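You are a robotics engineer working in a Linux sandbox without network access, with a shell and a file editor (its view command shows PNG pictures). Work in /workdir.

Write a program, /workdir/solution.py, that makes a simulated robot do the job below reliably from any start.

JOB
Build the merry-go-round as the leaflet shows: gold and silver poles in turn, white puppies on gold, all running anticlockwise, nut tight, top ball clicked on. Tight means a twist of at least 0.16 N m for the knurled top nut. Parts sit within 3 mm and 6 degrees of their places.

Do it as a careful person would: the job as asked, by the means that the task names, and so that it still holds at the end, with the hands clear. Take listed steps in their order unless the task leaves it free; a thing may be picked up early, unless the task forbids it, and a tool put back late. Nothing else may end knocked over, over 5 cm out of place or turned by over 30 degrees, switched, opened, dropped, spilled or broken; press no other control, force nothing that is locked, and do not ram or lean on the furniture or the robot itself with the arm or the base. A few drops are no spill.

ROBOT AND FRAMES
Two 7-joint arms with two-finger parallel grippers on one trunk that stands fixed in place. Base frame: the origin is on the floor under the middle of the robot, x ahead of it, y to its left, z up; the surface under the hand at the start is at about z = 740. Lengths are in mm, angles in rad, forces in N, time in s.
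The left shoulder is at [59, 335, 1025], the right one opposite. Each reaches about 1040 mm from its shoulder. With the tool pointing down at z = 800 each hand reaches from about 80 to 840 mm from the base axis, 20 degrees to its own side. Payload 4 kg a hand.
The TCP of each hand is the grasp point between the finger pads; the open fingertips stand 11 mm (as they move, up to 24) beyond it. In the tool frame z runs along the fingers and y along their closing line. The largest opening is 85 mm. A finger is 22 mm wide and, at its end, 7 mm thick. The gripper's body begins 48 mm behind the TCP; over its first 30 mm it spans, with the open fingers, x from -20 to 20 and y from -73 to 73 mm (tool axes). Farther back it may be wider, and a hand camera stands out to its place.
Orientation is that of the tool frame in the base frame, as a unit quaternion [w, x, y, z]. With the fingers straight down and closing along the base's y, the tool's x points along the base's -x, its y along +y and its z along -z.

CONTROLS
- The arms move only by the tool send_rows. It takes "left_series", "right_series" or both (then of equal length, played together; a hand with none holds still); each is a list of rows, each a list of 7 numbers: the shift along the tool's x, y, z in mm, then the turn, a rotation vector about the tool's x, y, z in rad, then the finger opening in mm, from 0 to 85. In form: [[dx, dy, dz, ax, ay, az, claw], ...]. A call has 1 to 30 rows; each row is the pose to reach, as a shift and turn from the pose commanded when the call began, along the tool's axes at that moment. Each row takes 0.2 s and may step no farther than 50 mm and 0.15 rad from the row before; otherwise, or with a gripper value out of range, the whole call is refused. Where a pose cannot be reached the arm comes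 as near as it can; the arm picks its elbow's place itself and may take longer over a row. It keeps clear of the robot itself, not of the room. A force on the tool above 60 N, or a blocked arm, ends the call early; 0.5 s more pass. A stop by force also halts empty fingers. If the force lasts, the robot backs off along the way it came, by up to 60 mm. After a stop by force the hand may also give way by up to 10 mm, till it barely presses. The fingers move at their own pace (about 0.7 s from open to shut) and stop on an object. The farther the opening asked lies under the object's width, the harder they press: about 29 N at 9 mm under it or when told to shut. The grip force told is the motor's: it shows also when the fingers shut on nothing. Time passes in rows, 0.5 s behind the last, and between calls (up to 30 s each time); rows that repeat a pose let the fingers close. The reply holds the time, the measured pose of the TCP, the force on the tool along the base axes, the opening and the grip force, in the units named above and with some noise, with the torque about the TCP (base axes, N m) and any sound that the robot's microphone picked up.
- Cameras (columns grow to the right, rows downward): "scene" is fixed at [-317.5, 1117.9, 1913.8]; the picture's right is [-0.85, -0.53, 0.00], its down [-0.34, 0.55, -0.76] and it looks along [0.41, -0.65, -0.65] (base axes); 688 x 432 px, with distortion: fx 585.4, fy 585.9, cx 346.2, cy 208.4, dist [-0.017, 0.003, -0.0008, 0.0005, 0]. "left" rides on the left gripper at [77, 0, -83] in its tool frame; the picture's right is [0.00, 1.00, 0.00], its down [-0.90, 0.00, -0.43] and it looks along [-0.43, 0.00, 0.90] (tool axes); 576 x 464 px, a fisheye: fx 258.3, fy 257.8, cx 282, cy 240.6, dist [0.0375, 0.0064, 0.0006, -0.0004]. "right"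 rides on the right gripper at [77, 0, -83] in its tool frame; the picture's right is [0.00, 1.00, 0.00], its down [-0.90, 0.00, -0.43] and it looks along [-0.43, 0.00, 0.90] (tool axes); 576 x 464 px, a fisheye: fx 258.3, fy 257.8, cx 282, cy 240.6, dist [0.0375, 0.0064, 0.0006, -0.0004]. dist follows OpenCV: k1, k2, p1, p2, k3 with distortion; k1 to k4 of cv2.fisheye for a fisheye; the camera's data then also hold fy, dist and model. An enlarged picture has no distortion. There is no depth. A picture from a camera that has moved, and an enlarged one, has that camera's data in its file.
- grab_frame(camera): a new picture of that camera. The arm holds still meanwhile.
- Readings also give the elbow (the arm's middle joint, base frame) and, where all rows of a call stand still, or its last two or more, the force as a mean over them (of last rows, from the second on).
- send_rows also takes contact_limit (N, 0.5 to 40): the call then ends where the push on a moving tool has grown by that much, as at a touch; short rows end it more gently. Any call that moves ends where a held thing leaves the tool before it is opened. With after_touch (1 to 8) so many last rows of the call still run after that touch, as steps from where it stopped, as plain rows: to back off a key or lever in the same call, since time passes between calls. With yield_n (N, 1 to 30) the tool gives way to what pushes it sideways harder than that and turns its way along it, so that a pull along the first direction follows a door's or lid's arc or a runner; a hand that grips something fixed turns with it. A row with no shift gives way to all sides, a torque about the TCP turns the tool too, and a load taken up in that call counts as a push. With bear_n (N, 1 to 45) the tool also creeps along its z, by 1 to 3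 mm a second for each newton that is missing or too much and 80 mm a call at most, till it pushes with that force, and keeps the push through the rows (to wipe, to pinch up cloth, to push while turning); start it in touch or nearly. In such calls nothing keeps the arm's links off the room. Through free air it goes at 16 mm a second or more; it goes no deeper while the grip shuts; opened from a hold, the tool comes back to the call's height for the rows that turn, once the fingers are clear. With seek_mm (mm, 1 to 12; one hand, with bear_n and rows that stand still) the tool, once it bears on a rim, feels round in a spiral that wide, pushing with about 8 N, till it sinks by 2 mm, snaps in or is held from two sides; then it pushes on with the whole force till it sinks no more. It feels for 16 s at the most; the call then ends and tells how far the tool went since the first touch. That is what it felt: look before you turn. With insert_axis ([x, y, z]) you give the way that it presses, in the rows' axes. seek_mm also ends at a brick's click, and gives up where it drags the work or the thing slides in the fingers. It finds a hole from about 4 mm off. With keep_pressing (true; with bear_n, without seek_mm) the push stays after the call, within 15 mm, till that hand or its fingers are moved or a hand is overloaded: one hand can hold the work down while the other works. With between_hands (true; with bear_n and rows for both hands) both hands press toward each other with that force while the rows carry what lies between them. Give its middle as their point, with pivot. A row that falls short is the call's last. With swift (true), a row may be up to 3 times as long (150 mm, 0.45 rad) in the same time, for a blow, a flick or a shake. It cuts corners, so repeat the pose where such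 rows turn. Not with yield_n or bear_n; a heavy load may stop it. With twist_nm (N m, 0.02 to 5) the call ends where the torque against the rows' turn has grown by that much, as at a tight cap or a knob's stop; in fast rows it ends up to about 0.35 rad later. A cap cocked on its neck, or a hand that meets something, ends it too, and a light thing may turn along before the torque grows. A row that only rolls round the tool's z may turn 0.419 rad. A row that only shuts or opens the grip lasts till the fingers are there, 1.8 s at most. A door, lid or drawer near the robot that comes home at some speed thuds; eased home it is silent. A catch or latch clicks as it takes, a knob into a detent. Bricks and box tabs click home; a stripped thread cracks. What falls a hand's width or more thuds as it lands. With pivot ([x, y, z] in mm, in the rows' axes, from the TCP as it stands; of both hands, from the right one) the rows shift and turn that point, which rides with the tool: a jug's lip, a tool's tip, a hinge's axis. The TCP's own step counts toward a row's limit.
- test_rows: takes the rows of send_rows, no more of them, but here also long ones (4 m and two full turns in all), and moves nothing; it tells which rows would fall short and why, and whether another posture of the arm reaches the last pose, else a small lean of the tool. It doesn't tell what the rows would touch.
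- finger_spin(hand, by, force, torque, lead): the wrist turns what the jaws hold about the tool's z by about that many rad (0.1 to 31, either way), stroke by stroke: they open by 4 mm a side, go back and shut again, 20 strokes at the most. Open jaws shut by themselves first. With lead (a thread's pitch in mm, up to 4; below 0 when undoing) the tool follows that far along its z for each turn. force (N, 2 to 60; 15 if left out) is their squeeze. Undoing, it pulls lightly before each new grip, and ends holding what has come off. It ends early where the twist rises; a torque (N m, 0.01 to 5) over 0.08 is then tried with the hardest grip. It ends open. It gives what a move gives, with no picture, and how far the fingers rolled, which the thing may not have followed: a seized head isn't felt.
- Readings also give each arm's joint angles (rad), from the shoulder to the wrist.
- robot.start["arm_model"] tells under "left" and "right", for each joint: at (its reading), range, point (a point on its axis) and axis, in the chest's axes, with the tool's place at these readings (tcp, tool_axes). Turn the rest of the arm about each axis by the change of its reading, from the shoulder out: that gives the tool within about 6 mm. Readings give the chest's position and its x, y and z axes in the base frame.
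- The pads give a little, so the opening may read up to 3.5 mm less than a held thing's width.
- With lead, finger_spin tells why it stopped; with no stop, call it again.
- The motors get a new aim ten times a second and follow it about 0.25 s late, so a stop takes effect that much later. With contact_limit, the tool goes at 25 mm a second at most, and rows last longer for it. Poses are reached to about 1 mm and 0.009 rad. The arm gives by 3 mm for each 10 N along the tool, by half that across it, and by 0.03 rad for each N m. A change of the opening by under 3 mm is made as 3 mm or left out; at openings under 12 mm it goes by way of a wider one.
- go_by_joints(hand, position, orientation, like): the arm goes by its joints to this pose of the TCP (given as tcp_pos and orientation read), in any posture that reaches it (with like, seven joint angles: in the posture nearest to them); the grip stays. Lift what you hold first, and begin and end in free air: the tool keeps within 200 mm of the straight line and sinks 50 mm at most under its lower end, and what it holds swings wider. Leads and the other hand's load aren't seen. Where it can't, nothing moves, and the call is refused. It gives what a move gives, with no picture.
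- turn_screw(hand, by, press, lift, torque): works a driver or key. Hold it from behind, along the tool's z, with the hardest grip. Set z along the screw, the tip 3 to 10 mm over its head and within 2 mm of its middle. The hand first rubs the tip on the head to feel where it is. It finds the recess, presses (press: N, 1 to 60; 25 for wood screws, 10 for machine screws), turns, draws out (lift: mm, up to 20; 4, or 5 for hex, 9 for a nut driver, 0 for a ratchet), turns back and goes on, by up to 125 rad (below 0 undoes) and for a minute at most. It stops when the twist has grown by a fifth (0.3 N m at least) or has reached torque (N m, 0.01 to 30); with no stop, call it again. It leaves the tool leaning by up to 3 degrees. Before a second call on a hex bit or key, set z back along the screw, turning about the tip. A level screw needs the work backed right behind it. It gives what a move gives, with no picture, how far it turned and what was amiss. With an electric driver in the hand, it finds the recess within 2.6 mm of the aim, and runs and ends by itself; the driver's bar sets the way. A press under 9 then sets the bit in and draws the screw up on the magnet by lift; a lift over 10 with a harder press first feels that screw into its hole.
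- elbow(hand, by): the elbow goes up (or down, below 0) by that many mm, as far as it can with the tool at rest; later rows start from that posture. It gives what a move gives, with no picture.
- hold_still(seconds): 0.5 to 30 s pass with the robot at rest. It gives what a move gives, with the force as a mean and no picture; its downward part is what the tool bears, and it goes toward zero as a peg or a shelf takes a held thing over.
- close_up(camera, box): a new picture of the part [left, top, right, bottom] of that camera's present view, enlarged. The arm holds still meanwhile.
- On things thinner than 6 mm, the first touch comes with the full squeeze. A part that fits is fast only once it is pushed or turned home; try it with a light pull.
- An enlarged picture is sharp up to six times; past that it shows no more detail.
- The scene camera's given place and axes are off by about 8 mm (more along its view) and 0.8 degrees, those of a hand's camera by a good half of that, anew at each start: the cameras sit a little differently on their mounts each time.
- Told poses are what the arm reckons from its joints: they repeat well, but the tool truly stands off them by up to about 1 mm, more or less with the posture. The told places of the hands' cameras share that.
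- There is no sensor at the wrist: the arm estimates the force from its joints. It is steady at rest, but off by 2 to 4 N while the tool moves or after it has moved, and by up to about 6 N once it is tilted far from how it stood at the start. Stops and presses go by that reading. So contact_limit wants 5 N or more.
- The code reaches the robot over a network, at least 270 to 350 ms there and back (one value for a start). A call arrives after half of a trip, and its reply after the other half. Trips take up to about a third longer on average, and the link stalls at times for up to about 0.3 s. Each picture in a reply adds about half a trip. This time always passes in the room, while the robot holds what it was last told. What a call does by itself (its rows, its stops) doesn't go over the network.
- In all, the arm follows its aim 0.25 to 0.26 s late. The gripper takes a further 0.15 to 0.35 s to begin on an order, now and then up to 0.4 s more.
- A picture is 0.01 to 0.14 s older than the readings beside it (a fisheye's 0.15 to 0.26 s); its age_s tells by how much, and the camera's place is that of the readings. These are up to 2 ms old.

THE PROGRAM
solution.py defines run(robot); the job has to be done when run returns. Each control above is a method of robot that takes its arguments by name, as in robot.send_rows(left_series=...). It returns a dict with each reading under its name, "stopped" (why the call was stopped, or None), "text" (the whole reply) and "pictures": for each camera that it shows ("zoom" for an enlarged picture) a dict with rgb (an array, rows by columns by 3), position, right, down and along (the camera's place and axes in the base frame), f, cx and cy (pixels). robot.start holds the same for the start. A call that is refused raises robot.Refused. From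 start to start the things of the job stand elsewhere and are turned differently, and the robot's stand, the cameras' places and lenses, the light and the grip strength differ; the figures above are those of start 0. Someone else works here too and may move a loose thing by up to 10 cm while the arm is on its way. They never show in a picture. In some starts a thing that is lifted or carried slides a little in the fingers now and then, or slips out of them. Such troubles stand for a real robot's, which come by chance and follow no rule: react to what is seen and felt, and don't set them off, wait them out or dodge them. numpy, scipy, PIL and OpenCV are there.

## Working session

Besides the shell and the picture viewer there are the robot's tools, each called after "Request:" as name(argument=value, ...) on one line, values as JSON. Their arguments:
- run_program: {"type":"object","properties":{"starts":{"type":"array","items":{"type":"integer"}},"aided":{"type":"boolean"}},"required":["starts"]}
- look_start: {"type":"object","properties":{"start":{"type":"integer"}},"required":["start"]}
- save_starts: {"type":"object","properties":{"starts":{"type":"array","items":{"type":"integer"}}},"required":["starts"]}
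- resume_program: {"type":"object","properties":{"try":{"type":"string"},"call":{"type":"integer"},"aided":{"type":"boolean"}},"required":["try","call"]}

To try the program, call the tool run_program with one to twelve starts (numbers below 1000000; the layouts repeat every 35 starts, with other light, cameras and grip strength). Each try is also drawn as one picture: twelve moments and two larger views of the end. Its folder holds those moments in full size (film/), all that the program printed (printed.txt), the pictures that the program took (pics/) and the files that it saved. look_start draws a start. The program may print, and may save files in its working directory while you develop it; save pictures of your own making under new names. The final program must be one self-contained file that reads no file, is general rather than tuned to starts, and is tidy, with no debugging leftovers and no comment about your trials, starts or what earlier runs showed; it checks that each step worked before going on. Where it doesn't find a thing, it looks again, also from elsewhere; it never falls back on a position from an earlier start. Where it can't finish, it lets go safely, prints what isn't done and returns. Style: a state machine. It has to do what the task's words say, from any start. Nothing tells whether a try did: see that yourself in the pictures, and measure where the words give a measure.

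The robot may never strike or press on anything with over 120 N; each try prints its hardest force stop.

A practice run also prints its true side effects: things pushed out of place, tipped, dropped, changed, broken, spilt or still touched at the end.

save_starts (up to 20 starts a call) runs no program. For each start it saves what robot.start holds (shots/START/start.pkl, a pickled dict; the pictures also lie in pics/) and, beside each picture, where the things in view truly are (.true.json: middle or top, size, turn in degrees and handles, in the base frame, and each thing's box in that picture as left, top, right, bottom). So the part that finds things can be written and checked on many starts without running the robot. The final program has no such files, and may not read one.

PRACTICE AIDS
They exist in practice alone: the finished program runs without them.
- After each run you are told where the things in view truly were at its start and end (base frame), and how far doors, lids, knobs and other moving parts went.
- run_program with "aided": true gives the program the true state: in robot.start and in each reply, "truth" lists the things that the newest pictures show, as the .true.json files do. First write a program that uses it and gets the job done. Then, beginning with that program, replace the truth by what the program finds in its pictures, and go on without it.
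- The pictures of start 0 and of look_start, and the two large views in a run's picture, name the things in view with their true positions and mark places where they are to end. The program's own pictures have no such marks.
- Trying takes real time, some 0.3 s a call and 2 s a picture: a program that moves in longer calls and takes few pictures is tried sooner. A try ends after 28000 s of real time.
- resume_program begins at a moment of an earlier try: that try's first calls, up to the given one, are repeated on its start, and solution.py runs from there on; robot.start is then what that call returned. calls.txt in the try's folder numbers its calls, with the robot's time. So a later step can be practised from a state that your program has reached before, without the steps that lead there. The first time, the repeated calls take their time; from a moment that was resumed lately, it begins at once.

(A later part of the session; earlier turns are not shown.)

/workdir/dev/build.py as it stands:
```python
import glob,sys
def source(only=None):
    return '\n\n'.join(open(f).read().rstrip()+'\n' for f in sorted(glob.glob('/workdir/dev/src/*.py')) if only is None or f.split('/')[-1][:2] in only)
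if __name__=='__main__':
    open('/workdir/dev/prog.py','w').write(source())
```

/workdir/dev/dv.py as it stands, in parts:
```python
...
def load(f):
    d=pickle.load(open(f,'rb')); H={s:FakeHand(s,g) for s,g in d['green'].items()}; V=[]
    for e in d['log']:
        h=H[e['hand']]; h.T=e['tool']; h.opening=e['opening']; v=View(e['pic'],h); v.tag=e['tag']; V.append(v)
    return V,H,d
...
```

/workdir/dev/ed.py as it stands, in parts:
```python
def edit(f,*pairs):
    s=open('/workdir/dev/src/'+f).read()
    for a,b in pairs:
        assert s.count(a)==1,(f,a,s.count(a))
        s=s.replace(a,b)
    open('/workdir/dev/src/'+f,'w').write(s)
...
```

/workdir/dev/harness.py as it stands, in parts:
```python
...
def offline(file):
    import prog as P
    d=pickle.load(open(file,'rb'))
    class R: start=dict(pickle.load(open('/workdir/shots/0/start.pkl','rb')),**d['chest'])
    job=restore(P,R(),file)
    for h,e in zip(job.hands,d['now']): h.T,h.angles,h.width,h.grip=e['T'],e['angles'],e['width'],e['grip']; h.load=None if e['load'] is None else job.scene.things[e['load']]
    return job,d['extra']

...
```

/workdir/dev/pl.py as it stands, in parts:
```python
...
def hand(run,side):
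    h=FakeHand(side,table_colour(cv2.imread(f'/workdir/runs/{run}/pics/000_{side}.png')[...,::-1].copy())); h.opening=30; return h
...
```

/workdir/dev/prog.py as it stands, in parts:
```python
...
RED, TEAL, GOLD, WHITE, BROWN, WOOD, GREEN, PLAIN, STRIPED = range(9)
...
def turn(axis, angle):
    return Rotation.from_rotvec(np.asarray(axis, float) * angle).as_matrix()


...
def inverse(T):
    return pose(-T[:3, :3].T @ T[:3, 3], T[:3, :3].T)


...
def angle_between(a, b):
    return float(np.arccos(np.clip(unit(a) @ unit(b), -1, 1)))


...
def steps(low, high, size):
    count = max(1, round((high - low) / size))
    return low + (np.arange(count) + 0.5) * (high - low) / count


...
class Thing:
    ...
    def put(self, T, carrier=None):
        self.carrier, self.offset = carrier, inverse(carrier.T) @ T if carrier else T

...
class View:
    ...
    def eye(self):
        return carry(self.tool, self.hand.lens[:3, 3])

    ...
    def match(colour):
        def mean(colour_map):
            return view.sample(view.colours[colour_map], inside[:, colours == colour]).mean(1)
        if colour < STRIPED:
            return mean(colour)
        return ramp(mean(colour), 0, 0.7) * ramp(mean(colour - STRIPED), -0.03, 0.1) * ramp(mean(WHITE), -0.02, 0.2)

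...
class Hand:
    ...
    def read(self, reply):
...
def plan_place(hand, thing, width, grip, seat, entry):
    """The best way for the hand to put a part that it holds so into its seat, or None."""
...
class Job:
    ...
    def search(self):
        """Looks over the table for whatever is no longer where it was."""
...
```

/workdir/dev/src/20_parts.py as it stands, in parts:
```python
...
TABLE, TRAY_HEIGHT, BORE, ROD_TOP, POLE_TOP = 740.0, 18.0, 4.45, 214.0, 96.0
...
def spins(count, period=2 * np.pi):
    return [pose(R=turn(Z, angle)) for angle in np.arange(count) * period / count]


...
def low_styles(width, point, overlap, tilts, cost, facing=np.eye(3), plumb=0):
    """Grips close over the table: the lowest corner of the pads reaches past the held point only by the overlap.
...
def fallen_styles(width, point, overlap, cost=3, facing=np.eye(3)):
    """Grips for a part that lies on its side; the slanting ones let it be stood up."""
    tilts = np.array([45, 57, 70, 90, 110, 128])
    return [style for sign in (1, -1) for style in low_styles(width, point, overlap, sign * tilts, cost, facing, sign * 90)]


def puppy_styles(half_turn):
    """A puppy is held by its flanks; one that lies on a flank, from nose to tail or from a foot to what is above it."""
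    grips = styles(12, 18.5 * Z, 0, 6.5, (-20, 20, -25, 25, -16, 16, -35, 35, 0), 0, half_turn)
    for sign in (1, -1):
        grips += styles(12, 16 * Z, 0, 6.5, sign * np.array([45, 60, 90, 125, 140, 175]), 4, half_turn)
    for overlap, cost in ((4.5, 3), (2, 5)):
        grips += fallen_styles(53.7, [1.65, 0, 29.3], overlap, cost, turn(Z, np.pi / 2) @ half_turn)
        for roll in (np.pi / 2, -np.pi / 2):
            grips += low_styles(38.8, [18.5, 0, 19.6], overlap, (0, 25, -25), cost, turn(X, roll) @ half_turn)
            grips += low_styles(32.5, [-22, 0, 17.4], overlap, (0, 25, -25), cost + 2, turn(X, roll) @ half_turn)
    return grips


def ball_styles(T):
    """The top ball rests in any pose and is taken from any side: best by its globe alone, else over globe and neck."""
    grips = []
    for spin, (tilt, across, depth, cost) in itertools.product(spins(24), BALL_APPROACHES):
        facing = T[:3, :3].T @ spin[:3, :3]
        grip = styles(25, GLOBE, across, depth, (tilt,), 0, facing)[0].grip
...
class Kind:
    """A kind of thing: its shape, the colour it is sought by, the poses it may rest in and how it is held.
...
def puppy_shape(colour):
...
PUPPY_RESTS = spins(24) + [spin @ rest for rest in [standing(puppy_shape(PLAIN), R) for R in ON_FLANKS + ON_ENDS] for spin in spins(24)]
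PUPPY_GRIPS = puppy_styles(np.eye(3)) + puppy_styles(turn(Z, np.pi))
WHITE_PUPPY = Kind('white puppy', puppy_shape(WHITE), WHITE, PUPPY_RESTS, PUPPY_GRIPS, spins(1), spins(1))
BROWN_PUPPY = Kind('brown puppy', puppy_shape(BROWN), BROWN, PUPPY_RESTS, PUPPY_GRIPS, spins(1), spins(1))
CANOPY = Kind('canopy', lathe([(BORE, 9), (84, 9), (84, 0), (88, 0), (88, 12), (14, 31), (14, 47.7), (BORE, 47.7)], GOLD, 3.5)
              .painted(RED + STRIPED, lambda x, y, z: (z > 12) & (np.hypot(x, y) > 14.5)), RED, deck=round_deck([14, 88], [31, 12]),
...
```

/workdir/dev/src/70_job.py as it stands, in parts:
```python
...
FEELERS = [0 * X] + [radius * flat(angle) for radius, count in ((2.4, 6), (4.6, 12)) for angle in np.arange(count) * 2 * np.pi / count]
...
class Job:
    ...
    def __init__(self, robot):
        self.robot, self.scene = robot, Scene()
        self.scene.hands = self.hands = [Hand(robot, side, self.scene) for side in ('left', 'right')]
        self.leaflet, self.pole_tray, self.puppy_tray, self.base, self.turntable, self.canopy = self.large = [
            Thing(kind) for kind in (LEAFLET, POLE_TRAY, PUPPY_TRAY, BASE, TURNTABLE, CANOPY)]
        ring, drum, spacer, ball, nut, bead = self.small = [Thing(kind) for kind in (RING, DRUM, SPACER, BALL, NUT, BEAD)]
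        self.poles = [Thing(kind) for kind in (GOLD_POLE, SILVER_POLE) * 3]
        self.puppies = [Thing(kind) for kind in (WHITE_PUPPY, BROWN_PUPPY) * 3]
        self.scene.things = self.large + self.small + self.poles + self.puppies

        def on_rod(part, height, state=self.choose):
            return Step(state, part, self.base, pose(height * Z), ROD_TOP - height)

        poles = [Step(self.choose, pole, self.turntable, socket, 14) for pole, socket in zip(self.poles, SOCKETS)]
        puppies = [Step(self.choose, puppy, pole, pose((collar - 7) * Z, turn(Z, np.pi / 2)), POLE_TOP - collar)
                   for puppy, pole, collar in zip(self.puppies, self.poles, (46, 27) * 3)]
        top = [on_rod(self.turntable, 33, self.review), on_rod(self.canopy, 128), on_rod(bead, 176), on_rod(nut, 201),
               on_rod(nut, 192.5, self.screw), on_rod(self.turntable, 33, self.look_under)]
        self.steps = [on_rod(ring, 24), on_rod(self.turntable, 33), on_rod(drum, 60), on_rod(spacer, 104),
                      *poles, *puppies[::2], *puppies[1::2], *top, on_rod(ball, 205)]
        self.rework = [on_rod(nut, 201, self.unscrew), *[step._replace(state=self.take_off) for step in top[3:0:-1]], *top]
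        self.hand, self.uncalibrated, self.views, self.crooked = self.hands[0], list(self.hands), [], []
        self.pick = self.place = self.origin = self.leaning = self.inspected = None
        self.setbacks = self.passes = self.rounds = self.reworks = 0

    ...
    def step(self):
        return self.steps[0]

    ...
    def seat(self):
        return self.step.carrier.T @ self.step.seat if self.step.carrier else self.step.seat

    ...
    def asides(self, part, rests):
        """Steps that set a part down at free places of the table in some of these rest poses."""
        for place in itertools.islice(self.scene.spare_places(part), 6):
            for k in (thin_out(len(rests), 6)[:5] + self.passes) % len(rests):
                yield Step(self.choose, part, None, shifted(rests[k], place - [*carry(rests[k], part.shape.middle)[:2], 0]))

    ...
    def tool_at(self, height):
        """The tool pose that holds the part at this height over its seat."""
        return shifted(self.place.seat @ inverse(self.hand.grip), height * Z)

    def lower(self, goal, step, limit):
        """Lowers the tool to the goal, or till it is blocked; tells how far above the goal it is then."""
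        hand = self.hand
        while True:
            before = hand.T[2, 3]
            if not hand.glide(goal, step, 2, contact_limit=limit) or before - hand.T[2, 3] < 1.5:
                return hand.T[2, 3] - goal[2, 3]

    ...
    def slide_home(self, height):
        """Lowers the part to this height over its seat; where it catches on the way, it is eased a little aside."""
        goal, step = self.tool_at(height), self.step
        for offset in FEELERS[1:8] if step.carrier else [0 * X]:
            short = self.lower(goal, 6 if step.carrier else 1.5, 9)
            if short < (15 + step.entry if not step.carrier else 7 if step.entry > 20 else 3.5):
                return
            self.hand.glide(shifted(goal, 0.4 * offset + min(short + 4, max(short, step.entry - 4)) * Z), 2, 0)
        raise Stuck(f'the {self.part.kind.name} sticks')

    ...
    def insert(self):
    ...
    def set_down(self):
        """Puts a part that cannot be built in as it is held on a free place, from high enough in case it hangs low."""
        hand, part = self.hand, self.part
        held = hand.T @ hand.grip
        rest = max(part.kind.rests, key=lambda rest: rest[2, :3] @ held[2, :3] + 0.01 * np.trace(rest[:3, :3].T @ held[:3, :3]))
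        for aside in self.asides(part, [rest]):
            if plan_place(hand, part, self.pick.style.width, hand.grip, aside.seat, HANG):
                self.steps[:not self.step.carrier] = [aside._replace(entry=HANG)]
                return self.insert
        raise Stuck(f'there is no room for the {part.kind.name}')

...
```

```bash
cd /workdir; cat dev/harness.py; grep -n "GOOD\b.*=\|FAIR" dev/src/30_vision.py | head; tail -60 runs/049_start31/printed.txt | cut -c1-220
```

```text
"""development wrapper: logs fits and states, saves overlays, checkpoints"""
import sys,time,pickle,os,copy,traceback; sys.path.insert(0,'/workdir/dev')
import numpy as np, cv2
def instrument(P,robot,pictures=True):
    S=dict(n=0,calls=0,t=0,state='',t0=time.time(),truth=None); log=open('log.txt','w'); os.makedirs('fits',exist_ok=True)
    def say(*a): print(*a,file=log,flush=True)
    P.say=say
    def pr(*a): print(*a); say('  !!',*a)
    P.print=pr
    def watch(th,name):
        tt=S['known'].get('teal turntable'); W=S.setdefault('watch',{})
        if not tt or abs(tt['centre'][2]-786)>3: return
        for t in th:
            if 'pole' in t['name'] and 'holder' not in t['name'] or 'wooden puppy' in t['name']:
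                c=np.array(t['centre'][:2])-tt['centre'][:2]
                if abs(np.hypot(*c)-64)<9 and 810<t['centre'][2]<840:
                    a=np.degrees(np.arctan2(c[1],c[0])); ideal=a-((a-tt['yaw']+15)%30-15); e=round(float((t['yaw']-ideal+45)%90-45 if 'pole' in t['name'] else (t['yaw']-ideal)%180-90),1)
                    key=(t['name'].split()[0],round((ideal-tt['yaw'])%360/30)); old=W.get(key)
                    if old is None or abs(old[0]-e)>1.4 or abs(old[1]-t['tilt'])>1.4:
                        if old is not None and S['state'] not in('straighten',): say(f"   TWIST call {S['calls']+S.get('base',0)} {name} {S['state']} {S.get('part')} {key} at {a:.0f}: {old} -> {(e,t['tilt'])}")
                        W[key]=(e,t['tilt'])
    class R:
        Refused=robot.Refused; start=robot.start
        def __getattr__(s,name):
            f=getattr(robot,name)
            def g(**kw):
                try: r=f(**kw)
                except robot.Refused as e:
                    say('   REFUSED',name,e,{k:np.round(v,3).tolist() if k!='hand' else v for k,v in kw.items() if 'series' not in k},'from',S.get('q',{}).get(kw.get('hand'))); raise
                S['calls']+=1; S['t']=r.get('t',S['t'])
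                if 'left_width' in r: S['q']={h:(r[h+'_joint angles'],r[h+'_tcp_pos']) for h in('left','right')}
                if name=='go_by_joints' and np.abs(np.array(r[kw['hand']+'_joint angles'])-kw['like']).max()>0.6: say('   POSTURE',S['calls'],np.round(kw['like'],2).tolist(),r[kw['hand']+'_joint angles'],r['text'][:200].replace('\n',' '))
                if name=='send_rows':
                    for h in('left','right'):
                        if h+'_series' in kw and r[h+'_joint angles'][5]<0: say('   FLIPPED',S['calls'],r[h+'_joint angles'])
                if r.get('truth'):
                    S['truth']=r['truth']; th=r['truth']['things'] if isinstance(r['truth'],dict) else r['truth']; K=S.setdefault('known',{})
                    for t in th: K[t['name']]=t
                    K['poles']=[t for t in th if 'pole' in t['name']]
                    watch(th,name)
                extra=[k for k in r if 'sound' in k or 'heard' in k]
                if r.get('stopped') or extra or name in('finger_spin',) or (name=='test_rows' and 'short' in r['text']):
                    say(f"   call {S['calls']+S.get('base',0)} {name} stopped={r.get('stopped')}",{k:r[k] for k in extra+['fingers rolled','strokes'] if k in r},r['text'][-300:] if name=='test_rows' else r['text'][:200].replace('\n',' ') if name=='finger_spin' and kw['by']<0 else '',
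                        *[f"{h}: F={r[h+'_contact_force']} w={r[h+'_width']} p={r[h+'_tcp_pos']}" for h in('left','right') if h+'_width' in r and (h+'_series' in kw or kw.get('hand')==h)])
                return r
            return g
    def draw(v,shape,T,solids):
        im=v.picture['rgb'][...,::-1].copy(); pts=v.contour(shape,T,solids,260)[0]
        for u in P.pixels(v.picture,v.local(P.carry(T,pts))): cv2.circle(im,tuple(np.round(u*8).astype(int).tolist()),7,(255,0,255),-1,cv2.LINE_AA,3)
        return im
    names={id(k.shape):k.name for k in vars(P).values() if isinstance(k,P.Kind)}; names[id(P.ROD_TIP)]='rod tip'
    def true_off(shape,T):
        th=S['truth'] or []; th=th['things'] if isinstance(th,dict) else th; pts=P.carry(T,shape.skin[:,0]); m=(pts.min(0)+pts.max(0))/2
        key=names.get(id(shape),'?').split()[-1].replace('spacer','column')
        c=[np.array(t['centre'])-m for t in th if key in t['name']]
        return ' true-%s'%np.round(min(c,key=np.linalg.norm),1) if c else ''
    def report(tag,views,shape,T,r,solids,axes=np.eye(3),piv=None):
        piv=shape.middle if piv is None else piv; S['n']+=1
        say(f"   {tag}#{S['n']} q={r.quality:.2f} at {P.carry(r.T,piv).round(1)} d={((P.carry(r.T,piv)-P.carry(T,piv))@axes).round(1)} rot={np.degrees(P.rotvec(r.T[:3,:3]@T[:3,:3].T)@axes).round(1)} lean={np.degrees(P.angle_between(r.T[:3,2],P.Z)):.1f}"+true_off(shape,r.T))
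        if pictures: cv2.imwrite(f"fits/{S['n']:03d}_{S['state']}.jpg",np.hstack([cv2.resize(draw(v,shape,r.T,solids),(576,576)) for v in views]))
        pickle.dump(dict(views=[dict(pic=v.picture,tool=v.tool,lens=v.hand.lens,green=v.hand.green,width=v.hand.width) for v in views],T=T,found=r.T,state=S['state'],part=S.get('part'),tag=tag,shape=names.get(id(shape)),solids=[(names.get(id(a)),b) for a,b in solids],truth=S['truth']),open(f"fits/{S['n']:03d}.pkl",'wb'))
    fit0=P.fit
    def fit(views,shape,T,doubt,solids,*a,**k):
        r=fit0(views,shape,T,doubt,solids,*a,**k)
        if S['state'] not in('survey','take_stock','calibrate','search') and views[0].picture['f']>300 and not S.get('quiet'):
            report('fit',views,shape,T,r,solids,piv=a[2] if len(a)>2 else k.get('pivot'))
        return r
    P.fit=fit
    def quietly(name,after):
        f0=getattr(P,name)
        def f(*a,**k):
            S['quiet']=S.get('quiet',0)+1
            try: r=f0(*a,**k)
            finally: S['quiet']-=1
            after(r,*a,**k); return r
        setattr(P,name,f)
    quietly("located",lambda r,views,shape,starts,reach,doubt,solids,**k: report('loc',views,shape,starts[0],r,solids,piv=k.get('pivot')))
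    quietly('in_fingers',lambda r,view,shape,grip,pivot,solids: report('held',[view],shape,view.tool@grip,r,solids,piv=pivot))
    quietly('measured',lambda r,views,thing,scene: report('meas',views,thing.shape,thing.T,r,scene.solids(scene.riders(thing))))
    cal0=P.calibrate
    def cal(views,shape,T,solids):
        S['cal']=S.get('cal',0)+1
        pickle.dump(dict(views=[dict(pic=v.picture,tool=v.tool,lens=v.hand.lens,green=v.hand.green,width=v.hand.width) for v in views],T=T,shape=names.get(id(shape)),side=views[0].hand.side,solids=[(names.get(id(a)),b) for a,b in solids],truth=S['truth']),open(f"fits/cal{S['cal']}.pkl",'wb'))
        r=cal0(views,shape,T,solids); e=P.inverse(P.LENS)@views[0].hand.lens
        say('   calibrate',len(views),'q',round(r.quality,2),r.T[:3,3].round(1),e[:3,3].round(2),np.degrees(P.rotvec(e[:3,:3])).round(2))
        if pictures: cv2.imwrite(f"fits/cal{S['cal']}.jpg",np.hstack([cv2.resize(draw(v,shape,r.T,solids),(288,288)) for v in views]))
        return r
    P.calibrate=cal
    def leans(job):
        T=S.get('known',{}); tt=T.get('teal turntable')
        if not tt or not job.turntable.carrier: return
        out=[]
        for t in T.get('poles',[]):
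            c=np.array(t['centre'][:2])-tt['centre'][:2]
            if abs(np.linalg.norm(c)-64)<9 and abs(t['centre'][2]-827)<4: out.append((t['name'][0],round(np.degrees(np.arctan2(c[1],c[0]))),t['tilt']))
        if out: say('   truth leans',out,'table',tt['yaw'],tt['tilt'])
    travel0=P.Hand.travel
    def travel(hand,goal,then=()):
        try: return travel0(hand,goal,then)
        except P.Stuck as e:
            if 'slipped' in str(e): raise
            f=f"stuck_{S['calls']+S.get('base',0)}.pkl"; say('   travel stuck',e,f)
            checkpoint(P,S['job'],S,f,dict(side=hand.side,goal=goal,then=then)); raise
    P.Hand.travel=travel
    on0=P.Job.on_turntable
    def on(job,views,part,*a):
        r=on0(job,views,part,*a)
        if S['state'] in('look_under','review') and part in job.puppies:
            m=P.carry(r.T,part.shape.middle); tt=S.get('known',{}).get('teal turntable'); true=''
            if tt:
                c=m[:2]-tt['centre'][:2]; k=round((np.degrees(np.arctan2(c[1],c[0]))-tt['yaw'])%360/30)
                true=[v for key,v in S.get('watch',{}).items() if key[0] in('white','brown') and (key[1]-k)%12==0]
            say(f"   UNDER {S['state']} {part.kind.name} q={r.quality:.2f} twist={np.degrees(P.wrap(P.heading(r.T[:3,0])-P.heading(part.T[:3,0]))):.1f} astray={np.linalg.norm((m-part.middle)[:2]):.1f} lean={np.degrees(P.angle_between(r.T[:3,2],P.Z)):.1f} true={true}")
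        return r
    P.Job.on_turntable=on
    enter0=P.Job.enter
    def enter(job,state):
        S['job']=job; S['state']=state.__name__; S['part']=job.part.kind.name if job.steps else None
        say(f"[{S['calls']+S.get('base',0)} t={S['t']:.0f} real={time.time()-S['t0']:.0f}] {state.__name__} {job.part.kind.name if job.steps else ''}")
        if state.__name__=='next_step' and not job.reworks:
            checkpoint(P,job,S); leans(job)
        if state.__name__ in('drag','give_up'): checkpoint(P,job,S,f"{state.__name__}_{S['calls']+S.get('base',0)}.pkl")
        if state.__name__=='search': checkpoint(P,job,S,f"pre_{S['calls']+S.get('base',0)}.pkl")
        if state.__name__=='grasp':
            p=job.pick; say('   pick',p.hand.side,'tilt',round(np.degrees(P.angle_between(p.tool[:3,2],-P.Z))),'yaw',round(np.degrees(P.wrap(P.heading(p.tool[:3,1])-np.pi/2))),'open',p.opening,'cost',round(p.cost,2))
        before=[None if t.T is None else t.middle for t in job.scene.things]
        r=enter0(job,state)
        if state.__name__=='take_stock':
            say('   ',[(t.kind.name,None if t.T is None else t.middle.round().astype(int).tolist()) for t in job.large+job.small])
        if state.__name__=='search':
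            say('    moved:',[(t.kind.name,None if b is None else b.round().astype(int).tolist(),None if t.T is None else t.middle.round().astype(int).tolist(),None if t.T is None else round(np.degrees(P.angle_between(t.T[:3,2],P.Z)))) for t,b in zip(job.scene.things,before) if (b is None)!=(t.T is None) or b is not None and not any(o is not None and u.kind is t.kind and np.linalg.norm(o-t.middle)<0.5 for u,o in zip(job.scene.things,before))])
        if state.__name__ in('take_stock','search'):
            pickle.dump(dict(log=[dict(hand=v.hand.side,tag='survey',pic=v.picture,tool=v.tool,opening=round(min(85,v.hand.width))) for v in job.views],truth=S['truth'],green={h.side:h.green for h in job.hands},lens={h.side:h.lens for h in job.hands}),open(f"views_{S['calls']+S.get('base',0)}.pkl",'wb'))
        return r
    P.Job.enter=enter
    return R(),S
def checkpoint(P,job,S,file=None,extra=None):
    th=job.scene.things
    d=dict(things=[(None if t.carrier is None else th.index(t.carrier),t.offset) for t in th],left=sum(1 for s in job.steps if s.carrier),table=job.scene.table,
           hands=[dict(lens=h.lens,claw=h.claw,green=h.green,fisheye=h.fisheye,arm=h.arm.__dict__) for h in job.hands],model=job.robot.start.get('arm_model'))
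    d['v2']=d['v3']=d['v7']=1; d['extra']=extra; d['now']=[dict(T=h.T,angles=h.angles,width=h.width,grip=h.grip,load=None if h.load is None else th.index(h.load)) for h in job.hands]
    d['chest']={k:job.robot.start[k] for k in('chest position','chest axes')}
    pickle.dump(d,open(file or f"ck_{S['calls']+S.get('base',0)}.pkl",'wb'))
def restore(P,robot,file):
    d=pickle.load(open(file,'rb')); st=dict(robot.start)
    if 'left_tcp_pos' not in st: st.update(robot.hold_still(seconds=0.5))
    st['arm_model']=d['model']; st['pictures']={s:h['fisheye'] for s,h in zip(('left','right'),d['hands'])}
    type(robot).start=st; job=P.Job(robot); th=job.scene.things
    for t,(c,o) in zip(th,d['things']): t.carrier=None if c is None else th[c]; t.offset=o
    job.all_steps=list(job.steps)
    job.steps=job.steps[len(job.steps)-d['left']+('v3' not in d)-('v7' not in d and d['left']>0):]; job.scene.table=d['table']
    for h,e in zip(job.hands,d['hands']): h.lens,h.claw,h.green=e['lens'],e['claw'],e['green']
    job.uncalibrated=[]; job.rounds=1
    return job
def go(robot,resume=None,stop=None,setup=None):
    import prog as P
    R,S=instrument(P,robot)
    if resume:
        job=restore(P,R,resume); state=job.next_step; S['base']=int(resume.split('_')[-1][:-4])
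    else: job=P.Job(R); state=job.survey
    if setup: setup(P,job)
    try:
        while state and not (stop and stop(job,state)): state=job.enter(state)
    except Exception: traceback.print_exc(file=sys.stdout)
    print('left',len(job.steps),'t',S['t'],'real',round(time.time()-S['t0']))
    if S.get('watch'): print('true twist|lean:',*[f'{k[0][0]}{k[1]%12}:{v[0]:.0f}|{v[1]}' for k,v in sorted(S['watch'].items(),key=lambda e:e[0][1]%12)],'reworks',job.reworks)
    job.S=S; return job

def offline(file):
    import prog as P
    d=pickle.load(open(file,'rb'))
    class R: start=dict(pickle.load(open('/workdir/shots/0/start.pkl','rb')),**d['chest'])
    job=restore(P,R(),file)
    for h,e in zip(job.hands,d['now']): h.T,h.angles,h.width,h.grip=e['T'],e['angles'],e['width'],e['grip']; h.load=None if e['load'] is None else job.scene.things[e['load']]
    return job,d['extra']

def dropper(seed,prob,times=1,only=None):
    """test tool: lets parts fall on their way, to practise the recovery"""
    def setup(P,job):
        from collections import Counter
        dice=np.random.default_rng(seed); count=Counter(); insert0=P.Job.insert
        def insert(job):
            hand,part=job.hand,job.part
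            p=prob(part) if callable(prob) else prob
            if job.step.carrier and count[id(part)]<times:
                count[id(part)]+=1
                if dice.random()<p:
                    place=P.plan_place(hand,part,job.pick.style.width,hand.grip,job.seat,job.step.entry)
                    if place:
                        goal=P.shifted(place.seat@P.inverse(hand.grip),(job.step.entry+P.HOVER)*P.Z); share=dice.uniform(0,1)
                        T=P.pose(P.between(hand.T,goal,share)[:3,3],(hand.T if share<0.5 else goal)[:3,:3])
                        T=P.raised(T,dice.uniform(800,1000))
                        while hand.room(T)<24 and T[2,3]<1100: T=P.shifted(T,10*P.Z)
                        try: hand.travel(T)
                        except P.Stuck as e:
                            if 'slipped' in str(e): raise
                        P.say('  !! FORCED DROP',part.kind.name,'share',round(share,2),'at',hand.T[:3,3].round())
                        hand.unload(); hand.open_by(12); hand.set_claw(0); hand.lost=True
                        raise P.Stuck(f'the {part.kind.name} slipped out of the fingers (forced)')
            return insert0(job)
        insert.__name__='insert'; P.Job.insert=insert
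        give0=P.Job.give_up; P.PATIENCE=7
        def give_up(job):
            steps=job.steps; job.steps=steps[:2 if not steps[0].carrier else 1]; part=job.steps[-1].part; give0(job)
            if part.T is None or part in job.large or job.uncalibrated: job.steps=steps; return job.finish
            job.steps=[s for s in steps if s.carrier and s.part is not part and s.carrier is not part]
            if part in job.poles+job.puppies: job.steps=[s for s in job.steps if s.state not in(job.review,job.look_under)]
            else: job.steps=[]
            job.setbacks=job.passes=0; part.misses.clear(); return job.next_step
        give_up.__name__='give_up'; P.Job.give_up=give_up
    return setup

def doubter(seed,prob,then=None):
    """test tool: pretends that a held part is not made out, to practise setting it down"""
    def setup(P,job):
        dice=np.random.default_rng(seed+1); seen=set(); check0=P.Job.check_grip
        def check_grip(job):
            part=job.part
            if job.step.carrier and id(part) not in seen:
                seen.add(id(part))
                if dice.random()<prob(part): P.say('  !! FORCED DOUBT',part.kind.name); return None
            return check0(job)
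        P.Job.check_grip=check_grip
        if then: then(P,job)
    return setup
205:FAIR, GOOD, SURE = 0.5, 0.75, 0.9
insert: the bearing ring does not lie in the fingers as it was taken
insert: the turntable does not lie in the fingers as it was taken
insert: the drum does not lie in the fingers as it was taken
set_down: there is no room for the drum
insert: the drum sticks
insert: the drum sticks
insert: the drum sticks
insert: the spacer does not lie in the fingers as it was taken
insert: the gold pole does not lie in the fingers as it was taken
insert: the gold pole does not lie in the fingers as it was taken
insert: the silver pole does not lie in the fingers as it was taken
insert: the brown puppy slipped out of the fingers (forced)
insert: the brown puppy does not lie in the fingers as it was taken
insert: the brown puppy slipped out of the fingers (forced)
inspect: the brown puppy is not where it was
insert: the brown puppy does not lie in the fingers as it was taken
set_down: there is no room for the brown puppy
check: the brown puppy is not in its place
inspect: the brown puppy is not where it was
aim: the silver pole does not stand in its socket
aim: the silver pole does not stand in its socket
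aim: the silver pole does not stand in its socket
Not done: brown puppy (choose)
insert: the canopy does not lie in the fingers as it was taken
insert: the bead does not lie in the fingers as it was taken
insert: the top ball does not lie in the fingers as it was taken
set_down: there is no room for the top ball
insert: the top ball does not go on
left 0 t 4075.5 real 4971
true twist|lean: s0:0|4 b0:1|4 g2:0|4 w2:0|4 s4:0|7 b4:0|7 g6:0|0 w6:4|0 s8:0|0 b8:0|1 g10:0|0 w10:0|0 reworks 0
```

```bash
cd /workdir; python3 - <<'E'
import re,glob,collections
import numpy as np
Q=collections.defaultdict(list); low=[]
for f in sorted(glob.glob('runs/*/log.txt')):
    n=int(f.split('/')[1][:3])
    if n<36: continue
    part=None
    for l in open(f):
        m=re.match(r'\[\d+ t=\d+ real=\d+\] (\w+) (.*)',l)
        if m: part=m.group(2).strip()
        m=re.match(r'\s+held#\d+ q=([\d.]+)',l)
        if m:
            q=float(m.group(1)); Q[part].append(q)
            if q<0.62: low.append((f.split('/')[1],part,l.strip()[:150]))
for k,v in Q.items(): print(k,len(v),np.percentile(v,[0,2,10,50]).round(2))
for x in low: print(*x)
E
```

```text
bearing ring 56 [0.61 0.77 0.82 0.92]
turntable 34 [0.78 0.78 0.81 0.86]
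drum 37 [0.6  0.81 0.94 0.98]
spacer 37 [0.86 0.87 0.96 0.99]
gold pole 101 [0.75 0.81 0.89 0.94]
silver pole 92 [0.84 0.87 0.88 0.95]
white puppy 89 [0.47 0.67 0.73 0.82]
brown puppy 90 [0.29 0.54 0.76 0.84]
canopy 37 [0.75 0.85 0.93 0.97]
bead 39 [0.81 0.86 0.89 0.91]
nut 39 [0.34 0.77 0.94 0.96]
top ball 28 [0.86 0.86 0.88 0.95]
043_start77 bearing ring held#5 q=0.61 at [ 401.  -498.9  759.3] d=[0.1 0.1 0.9] rot=[-2.8  0.8 -0. ] lean=2.8 true-[ 1.   2.  -1.8]
044_start77 white puppy held#108 q=0.47 at [400.3  80.3 780.3] d=[ 0.4 -0.3  0. ] rot=[-0.1 -0.1  0.1] lean=0.2 true-[ 0.1 -0.6 -0.6]
044_start77 nut held#175 q=0.34 at [400.5  80.1 761.6] d=[-0.1  0.2  0.3] rot=[ 0.1 -0.1  0. ] lean=0.2
044_start80 drum held#16 q=0.60 at [580.4 -22.3 986.9] d=[ 0.  -0.   0.1] rot=[-7.7  0.6 -0. ] lean=7.7 true-[-0.4 -3.6 -1.9]
049_start23 brown puppy held#146 q=0.49 at [ 504.7 -437.7  796.1] d=[0.6 0.6 0. ] rot=[0.7 0.  0.6] lean=91.7 true-[ 0.5  0.  -3.4]
049_start31 brown puppy held#145 q=0.29 at [401.9 504.3 743. ] d=[  0.2  -0.3 -14.6] rot=[ 0.6 -0.6 -0.1] lean=89.5 true-[ 0.7  3.8 13.7]
049_start31 brown puppy held#184 q=0.56 at [419.4 522.  783.9] d=[-0.5  0.4  0.2] rot=[0.2 0.  0. ] lean=0.6 true-[-1.7 -2.1  1.9]
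```

```bash
cd /workdir; python3 - <<'E'
import re,glob
for f in sorted(glob.glob('runs/*/log.txt')):
    n=int(f.split('/')[1][:3])
    if n<25: continue
    L=open(f).read().split('\n'); 
    for i,l in enumerate(L):
        if re.match(r'\[.*\] grasp .*puppy',l) and i+1<len(L) and 'pick' in L[i+1]:
            m=re.search(r'tilt (\d+) yaw (-?\d+) open ([\d.]+)',L[i+1]); 
            if not m: continue
            op=float(m.group(3))
            if op>27:
                nxt=[]
                for k in L[i+2:i+60]:
                    mm=re.match(r'\[.*?\] (\w+)',k)
                    if mm:
                        nxt.append(mm.group(1))
                        if mm.group(1) in('next_step','recover'): break
                    elif '!!' in k: nxt.append('"'+k.strip()[3:70]+'"')
                print(f.split('/')[1],m.group(1),round(op,1),*nxt)
E
```

```text
034_start20 45 67.7 insert release check done next_step
034_start21 45 67.7 insert release check done next_step
034_start23 45 67.7 insert release check done next_step
034_start24 45 67.7 insert release check done next_step
036_start32 45 67.7 insert release check done next_step
041_start5 33 67.7 insert release check done next_step
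044_start12 22 67.2 insert release next_step
044_start12 25 49.6 "grasp: the fingers closed to 38.5 mm on the white puppy" recover
044_start12 25 49.6 "grasp: the fingers closed to 38.5 mm on the white puppy" recover
044_start12 25 49.6 "grasp: the fingers closed to 38.5 mm on the white puppy" recover
044_start12 25 49.6 "grasp: the fingers closed to 38.8 mm on the white puppy" recover
044_start12 25 49.6 "grasp: the fingers closed to 38.8 mm on the white puppy" recover
044_start12 28 49.6 "grasp: the fingers closed to 38.5 mm on the white puppy" recover
044_start12 29 46.5 insert "insert: the right arm has no free way" recover
044_start12 45 67.7 insert release check done next_step
044_start77 25 46.5 insert release next_step
044_start77 11 67.7 insert release next_step
044_start79 45 67.7 insert "insert: the right arm has no free way" recover
044_start80 45 67.7 insert release next_step
044_start80 33 67.7 insert "insert: the right arm has no free way" recover
045_start3 45 67.7 insert release choose aim inspect grasp insert release
045_start8 45 67.7 insert release choose aim inspect grasp insert release
049_start23 17 45.6 "grasp: the fingers closed to 7.1 mm on the white puppy" recover
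049_start23 31 52.8 insert release next_step
049_start23 45 67.7 insert release check done next_step
049_start28 25 52.8 insert release next_step
049_start28 45 67.7 insert release next_step
049_start31 9 46.5 insert release next_step
049_start31 45 67.7 insert release next_step
049_start31 45 67.7 insert "FORCED DOUBT brown puppy" "insert: the brown puppy does not lie in the fingers as it was taken" set_down insert release next_step
049_start31 45 67.7 insert release check done next_step
049_start31 7 46.5 insert "FORCED DOUBT brown puppy" "insert: the brown puppy does not lie in the fingers as it was taken" set_down "set_down: there is no room for the brown puppy" recover
049_start31 9 46.5 insert release next_step
049_start31 45 67.7 insert release next_step
049_start31 45 67.7 insert release next_step
049_start33 20 67.7 insert release next_step
049_start33 45 67.7 insert release next_step
```

```bash
cd /workdir; for d in runs/047_* runs/048_*; do echo "== $d"; cat $d/printed.txt | cut -c1-160; done
```

```text
== runs/047_start115
insert: the white puppy slipped out of the fingers
inspect: the white puppy is not where it was
== runs/047_start116
grasp: the brown puppy does not lie as it was measured
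== runs/047_start117
inspect: the bearing ring is not where it was
grasp: the drum slipped out of the fingers
insert: the gold pole slipped out of the fingers
inspect: the white puppy is not where it was
inspect: the nut is not where it was
== runs/047_start118
== runs/047_start119
== runs/047_start121
grasp: the bearing ring does not lie as it was measured
inspect: the bearing ring is not where it was
inspect: the left arm finds no way
screw: the nut is not tight: the grip shut on nothing
grasp: the canopy does not lie as it was measured
== runs/048_start122
grasp: the drum slipped out of the fingers
insert: the white puppy sticks
insert: the white puppy sticks
check: the white puppy is not in its place
inspect: the white puppy is not where it was
grasp: the fingers closed to 38.8 mm on the white puppy
grasp: the fingers closed to 38.8 mm on the white puppy
grasp: the fingers closed to 38.8 mm on the white puppy
grasp: the white puppy slipped out of the fingers
grasp: the fingers closed to 38.8 mm on the white puppy
aim: the left arm has no free way
a brown puppy could not be looked at again: there is no clear view
== runs/048_start123
grasp: the nut does not lie as it was measured
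inspect: the nut is not where it was
== runs/048_start124
insert: the turntable slipped out of the fingers
grasp: the silver pole slipped out of the fingers
== runs/048_start125
== runs/048_start126
insert: the silver pole slipped out of the fingers
inspect: the silver pole is not where it was
grasp: the silver pole slipped out of the fingers
grasp: the silver pole slipped out of the fingers
grasp: the silver pole slipped out of the fingers
inspect: the silver pole is not where it was
grasp: the brown puppy slipped out of the fingers
== runs/048_start127
inspect: the top ball is not where it was
```

```bash
cd /workdir/dev; cat ed.py; python3 - <<'E'
from ed import edit
edit('70_job.py',
('''        held = hand.T @ hand.grip
        rest = max(part.kind.rests, key=lambda rest: rest[2, :3] @ held[2, :3] + 0.01 * np.trace(rest[:3, :3].T @ held[:3, :3]))
        for aside in self.asides(part, [rest]):
''','''        up = (hand.T @ hand.grip)[2, :3]
        stances = sorted(part.kind.stances, key=lambda rests: -rests[0][2, :3] @ up)
        for aside in (aside for rests in stances for aside in self.asides(part, rests)):
'''),
('''        goal, step = self.tool_at(height), self.step
        for offset in FEELERS[1:8] if step.carrier else [0 * X]:
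            short = self.lower(goal, 6 if step.carrier else 1.5, 9)
            if short < (15 + step.entry if not step.carrier else 7 if step.entry > 20 else 3.5):
                return
''','''        goal, step = self.tool_at(height), self.step
        allowed = 15 + step.entry if not step.carrier else 7 + 2 * self.setbacks if step.entry > 20 else 3.5
        for offset in FEELERS[1:8] if step.carrier else [0 * X]:
            short = self.lower(goal, 6 if step.carrier else 1.5, 9)
            if short < allowed:
                return
'''),
('''turn(Z, np.pi / 2)), POLE_TOP - collar)
''','''turn(Z, np.pi / 2)), POLE_TOP - collar, PUPPY_GRIPS)
'''))
edit('20_parts.py',
('''    """A puppy is held by its flanks; one that lies on a flank, from nose to tail or from a foot to what is above it."""
''','''    """A puppy is held by its flanks; one that lies on a flank, from nose to tail."""
'''),
('''        grips += fallen_styles(53.7, [1.65, 0, 29.3], overlap, cost, turn(Z, np.pi / 2) @ half_turn)
        for roll in (np.pi / 2, -np.pi / 2):
            grips += low_styles(38.8, [18.5, 0, 19.6], overlap, (0, 25, -25), cost, turn(X, roll) @ half_turn)
            grips += low_styles(32.5, [-22, 0, 17.4], overlap, (0, 25, -25), cost + 2, turn(X, roll) @ half_turn)
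    return grips
''','''        grips += fallen_styles(53.7, [1.65, 0, 29.3], overlap, cost, turn(Z, np.pi / 2) @ half_turn)
    return grips


def foot_styles(half_turn):
    """Grips from a lying puppy's foot to what is above it. They serve to move it into the open, not to put it on its pole."""
    grips = []
    for (overlap, cost), roll in itertools.product(((4.5, 3), (2, 5)), (np.pi / 2, -np.pi / 2)):
        grips += low_styles(38.8, [18.5, 0, 19.6], overlap, (0, 25, -25), cost, turn(X, roll) @ half_turn)
        grips += low_styles(32.5, [-22, 0, 17.4], overlap, (0, 25, -25), cost + 2, turn(X, roll) @ half_turn)
    return grips
'''),
('''WHITE_PUPPY = Kind('white puppy', puppy_shape(WHITE), WHITE, PUPPY_RESTS, PUPPY_GRIPS, spins(1), spins(1))
BROWN_PUPPY = Kind('brown puppy', puppy_shape(BROWN), BROWN, PUPPY_RESTS, PUPPY_GRIPS, spins(1), spins(1))
''','''FOOT_GRIPS = foot_styles(np.eye(3)) + foot_styles(turn(Z, np.pi))
WHITE_PUPPY = Kind('white puppy', puppy_shape(WHITE), WHITE, PUPPY_RESTS, PUPPY_GRIPS + FOOT_GRIPS, spins(1), spins(1))
BROWN_PUPPY = Kind('brown puppy', puppy_shape(BROWN), BROWN, PUPPY_RESTS, PUPPY_GRIPS + FOOT_GRIPS, spins(1), spins(1))
'''))
E
python3 build.py; grep -n "step.grips\|grips=grips\|\.grips\b" src/70_job.py; ls ../runs/049_start31 | head -80; grep -n "set_down\|FORCED" ../runs/049_start*/log.txt | cut -c1-170
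```

```text
def edit(f,*pairs):
    s=open('/workdir/dev/src/'+f).read()
    for a,b in pairs:
        assert s.count(a)==1,(f,a,s.count(a))
        s=s.replace(a,b)
    open('/workdir/dev/src/'+f,'w').write(s)
def between(f,start,end,new):
    s=open('/workdir/dev/src/'+f).read(); assert s.count(start)==1,(start,s.count(start)); i=s.index(start); j=s.index(end,i+1) if end else len(s)
    open('/workdir/dev/src/'+f,'w').write(s[:i]+new+s[j:])
227:        return plan_pick(hands, step.part, step.grips or step.part.grips, placing)
236:        return next((step for step in (step._replace(grips=grips) for step in steps) if self.plan(self.hands, step)), None)
259:        near = [other for other in self.scene.things if other is not part and other.kind.grips and other.T is not None
280:        first = not self.pick and (self.relay(part.grips) or (sure and (self.making_room() or self.relay(any_grips(self.scene, part)))))
592:        self.come_to(NUT.grips[:1])
632:        self.come_to(NUT.grips[:1])
calls.txt
ck_1024.pkl
ck_1066.pkl
ck_107.pkl
ck_1125.pkl
ck_1164.pkl
ck_1171.pkl
ck_1241.pkl
ck_1281.pkl
ck_1288.pkl
ck_1312.pkl
ck_1336.pkl
ck_1343.pkl
ck_138.pkl
ck_1380.pkl
ck_1405.pkl
ck_1412.pkl
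ck_1443.pkl
ck_1477.pkl
ck_1508.pkl
ck_1539.pkl
ck_1569.pkl
ck_1599.pkl
ck_1618.pkl
ck_1632.pkl
ck_174.pkl
ck_1740.pkl
ck_206.pkl
ck_436.pkl
ck_469.pkl
ck_500.pkl
ck_534.pkl
ck_566.pkl
ck_598.pkl
ck_633.pkl
ck_666.pkl
ck_697.pkl
ck_727.pkl
ck_74.pkl
ck_760.pkl
ck_790.pkl
ck_826.pkl
ck_858.pkl
ck_892.pkl
ck_938.pkl
ck_946.pkl
ck_968.pkl
ck_991.pkl
film
film.png
fits
give_up_1412.pkl
log.txt
pics
pre_1096.pkl
pre_1133.pkl
pre_1198.pkl
pre_1249.pkl
pre_1349.pkl
pre_1659.pkl
pre_233.pkl
pre_341.pkl
pre_918.pkl
printed.txt
solution.py
views_1125.pkl
views_1164.pkl
views_1210.pkl
views_1281.pkl
views_1380.pkl
views_1676.pkl
views_253.pkl
views_364.pkl
views_74.pkl
views_938.pkl
../runs/049_start23/log.txt:79:  !! FORCED DOUBT drum
../runs/049_start23/log.txt:81:[228 t=498 real=403] set_down drum
../runs/049_start23/log.txt:166:  !! FORCED DOUBT gold pole
../runs/049_start23/log.txt:168:[388 t=793 real=665] set_down gold pole
../runs/049_start23/log.txt:217:  !! FORCED DOUBT gold pole
../runs/049_start23/log.txt:219:[485 t=973 real=818] set_down gold pole
../runs/049_start23/log.txt:287:  !! FORCED DROP white puppy share 0.81 at [ 516.   61. 1019.]
../runs/049_start23/log.txt:385:  !! FORCED DROP white puppy share 0.62 at [464. 211. 882.]
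../runs/049_start23/log.txt:421:  !! FORCED DROP brown puppy share 0.87 at [484.   9. 993.]
../runs/049_start23/log.txt:590:  !! FORCED DOUBT brown puppy
../runs/049_start23/log.txt:592:[1315 t=3377 real=4556] set_down brown puppy
../runs/049_start23/log.txt:626:  !! FORCED DOUBT brown puppy
../runs/049_start23/log.txt:628:[1379 t=3494 real=4731] set_down brown puppy
../runs/049_start23/log.txt:729:  !! FORCED DOUBT canopy
../runs/049_start23/log.txt:731:[1498 t=3784 real=5094] set_down canopy
../runs/049_start23/log.txt:767:  !! FORCED DOUBT bead
../runs/049_start23/log.txt:769:[1561 t=3884 real=5200] set_down bead
../runs/049_start23/log.txt:805:  !! FORCED DOUBT nut
../runs/049_start23/log.txt:807:[1628 t=3999 real=5324] set_down nut
../runs/049_start23/log.txt:892:  !! FORCED DOUBT top ball
../runs/049_start23/log.txt:894:[1779 t=4528 real=6292] set_down top ball
../runs/049_start23/log.txt:895:  !! set_down: there is no room for the top ball
../runs/049_start28/log.txt:20:  !! FORCED DOUBT bearing ring
../runs/049_start28/log.txt:22:[99 t=215 real=184] set_down bearing ring
../runs/049_start28/log.txt:56:  !! FORCED DOUBT turntable
../runs/049_start28/log.txt:58:[165 t=344 real=275] set_down turntable
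../runs/049_start28/log.txt:92:  !! FORCED DOUBT drum
../runs/049_start28/log.txt:94:[234 t=485 real=387] set_down drum
../runs/049_start28/log.txt:144:  !! FORCED DOUBT gold pole
../runs/049_start28/log.txt:146:[332 t=681 real=557] set_down gold pole
../runs/049_start28/log.txt:194:  !! FORCED DOUBT gold pole
../runs/049_start28/log.txt:196:[429 t=851 real=715] set_down gold pole
../runs/049_start28/log.txt:245:  !! FORCED DOUBT gold pole
../runs/049_start28/log.txt:247:[525 t=1022 real=863] set_down gold pole
../runs/049_start28/log.txt:315:  !! FORCED DOUBT white puppy
../runs/049_start28/log.txt:317:[656 t=1273 real=1127] set_down white puppy
../runs/049_start28/log.txt:351:  !! FORCED DROP white puppy share 0.49 at [504. 118. 929.]
../runs/049_start28/log.txt:411:  !! FORCED DROP brown puppy share 0.84 at [518.  23. 932.]
../runs/049_start28/log.txt:469:  !! FORCED DOUBT brown puppy
../runs/049_start28/log.txt:471:[1027 t=2259 real=2482] set_down brown puppy
../runs/049_start28/log.txt:505:  !! FORCED DROP brown puppy share 0.68 at [594.  88. 965.]
../runs/049_start28/log.txt:622:  !! FORCED DOUBT canopy
../runs/049_start28/log.txt:624:[1426 t=3509 real=4436] set_down canopy
../runs/049_start28/log.txt:687:  !! FORCED DOUBT bead
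../runs/049_start28/log.txt:689:[1552 t=3757 real=4701] set_down bead
../runs/049_start28/log.txt:758:  !! FORCED DOUBT top ball
../runs/049_start28/log.txt:760:[1670 t=4155 real=5342] set_down top ball
../runs/049_start28/log.txt:761:  !! set_down: there is no room for the top ball
../runs/049_start31/log.txt:20:  !! FORCED DOUBT bearing ring
../runs/049_start31/log.txt:22:[98 t=229 real=191] set_down bearing ring
../runs/049_start31/log.txt:56:  !! FORCED DOUBT turntable
../runs/049_start31/log.txt:58:[165 t=387 real=302] set_down turntable
../runs/049_start31/log.txt:93:  !! FORCED DOUBT drum
../runs/049_start31/log.txt:95:[232 t=538 real=432] set_down drum
../runs/049_start31/log.txt:96:  !! set_down: there is no room for the drum
../runs/049_start31/log.txt:211:  !! FORCED DOUBT spacer
../runs/049_start31/log.txt:213:[460 t=1033 real=988] set_down spacer
../runs/049_start31/log.txt:245:  !! FORCED DOUBT gold pole
../runs/049_start31/log.txt:247:[525 t=1161 real=1096] set_down gold pole
../runs/049_start31/log.txt:296:  !! FORCED DOUBT gold pole
../runs/049_start31/log.txt:298:[623 t=1333 real=1253] set_down gold pole
../runs/049_start31/log.txt:366:  !! FORCED DOUBT silver pole
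../runs/049_start31/log.txt:368:[751 t=1561 real=1478] set_down silver pole
../runs/049_start31/log.txt:455:  !! FORCED DROP brown puppy share 0.17 at [471. 224. 924.]
../runs/049_start31/log.txt:502:  !! FORCED DOUBT brown puppy
../runs/049_start31/log.txt:504:[1015 t=2138 real=2210] set_down brown puppy
../runs/049_start31/log.txt:539:  !! FORCED DROP brown puppy share 0.08 at [420. 171. 880.]
../runs/049_start31/log.txt:573:  !! FORCED DOUBT brown puppy
../runs/049_start31/log.txt:575:[1197 t=2678 real=2833] set_down brown puppy
../runs/049_start31/log.txt:576:  !! set_down: there is no room for the brown puppy
../runs/049_start31/log.txt:721:  !! FORCED DOUBT canopy
../runs/049_start31/log.txt:723:[1468 t=3438 real=3983] set_down canopy
../runs/049_start31/log.txt:759:  !! FORCED DOUBT bead
../runs/049_start31/log.txt:761:[1530 t=3542 real=4108] set_down bead
../runs/049_start31/log.txt:841:  !! FORCED DOUBT top ball
../runs/049_start31/log.txt:843:[1658 t=3939 real=4796] set_down top ball
../runs/049_start31/log.txt:844:  !! set_down: there is no room for the top ball
../runs/049_start33/log.txt:32:  !! FORCED DOUBT bearing ring
../runs/049_start33/log.txt:34:[124 t=303 real=248] set_down bearing ring
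../runs/049_start33/log.txt:68:  !! FORCED DOUBT turntable
../runs/049_start33/log.txt:70:[188 t=434 real=343] set_down turntable
../runs/049_start33/log.txt:104:  !! FORCED DOUBT drum
../runs/049_start33/log.txt:106:[255 t=569 real=459] set_down drum
../runs/049_start33/log.txt:140:  !! FORCED DOUBT spacer
../runs/049_start33/log.txt:142:[316 t=687 real=569] set_down spacer
../runs/049_start33/log.txt:354:  !! FORCED DROP brown puppy share 0.02 at [317. 171. 922.]
../runs/049_start33/log.txt:497:  !! FORCED DOUBT canopy
../runs/049_start33/log.txt:499:[963 t=2159 real=2298] set_down canopy
../runs/049_start33/log.txt:535:  !! FORCED DOUBT bead
../runs/049_start33/log.txt:537:[1025 t=2264 real=2402] set_down bead
../runs/049_start33/log.txt:573:  !! FORCED DOUBT nut
../runs/049_start33/log.txt:575:[1086 t=2371 real=2496] set_down nut
../runs/049_start33/log.txt:644:  !! FORCED DOUBT top ball
../runs/049_start33/log.txt:646:[1213 t=2799 real=3099] set_down top ball
../runs/049_start33/log.txt:647:  !! set_down: there is no room for the top ball
```

```bash
cd /workdir/dev; python3 - <<'E'
from ed import edit
edit('70_job.py',('step._replace(grips=grips) for step in steps','step._replace(grips=grips or step.grips) for step in steps'))
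E
python3 build.py; cat > t_sd.py <<'E'
import sys,time,glob,types; sys.path.insert(0,'/workdir/dev')
import numpy as np, harness, prog as P
for f in sys.argv[1:]:
    job,_=harness.offline(f)
    hs=[h for h in job.hands if h.load]
    if not hs: continue
    h=job.hand=hs[0]; h.load.put(None)
    while job.step.part is not h.load: job.steps.pop(0)
    job.pick=types.SimpleNamespace(style=types.SimpleNamespace(width=h.width+1),hand=h)
    t=time.time()
    try:
        r=job.set_down(); s=job.step
        pl=P.plan_place(h,s.part,h.width+1,h.grip,s.seat,s.entry); tool=pl.seat@P.inverse(h.grip)
        print(f,h.load.kind.name,'->',s.seat[:3,3].round(),'up',s.seat[2,:3].round(2),'tool tilt',round(np.degrees(P.angle_between(tool[:3,2],-P.Z))),round(time.time()-t,1),'s')
    except P.Stuck as e: print(f,h.load.kind.name,e,round(time.time()-t,1))
E
python3 t_sd.py ../runs/049_start*/pre_*.pkl
```

```text
../runs/049_start23/pre_1780.pkl top ball -> [ 404. -420.  748.] up [-0.97  0.    0.23] tool tilt 15 0.8 s
../runs/049_start28/pre_1671.pkl top ball -> [384. -20. 748.] up [-0.97  0.    0.23] tool tilt 9 0.8 s
../runs/049_start31/pre_1198.pkl brown puppy -> [400. 520. 765.] up [-0.99  0.    0.1 ] tool tilt 65 0.6 s
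../runs/049_start31/pre_1659.pkl top ball -> [ 404. -480.  748.] up [-0.97  0.    0.23] tool tilt 14 0.7 s
../runs/049_start31/pre_233.pkl drum -> [ 398. -540.  763.] up [-1.  0.  0.] tool tilt 21 0.7 s
../runs/049_start31/pre_341.pkl drum -> [ 398. -540.  763.] up [-1.  0.  0.] tool tilt 21 0.7 s
../runs/049_start33/pre_1214.pkl top ball -> [ 404. -480.  748.] up [-0.97  0.    0.23] tool tilt 15 0.7 s
```

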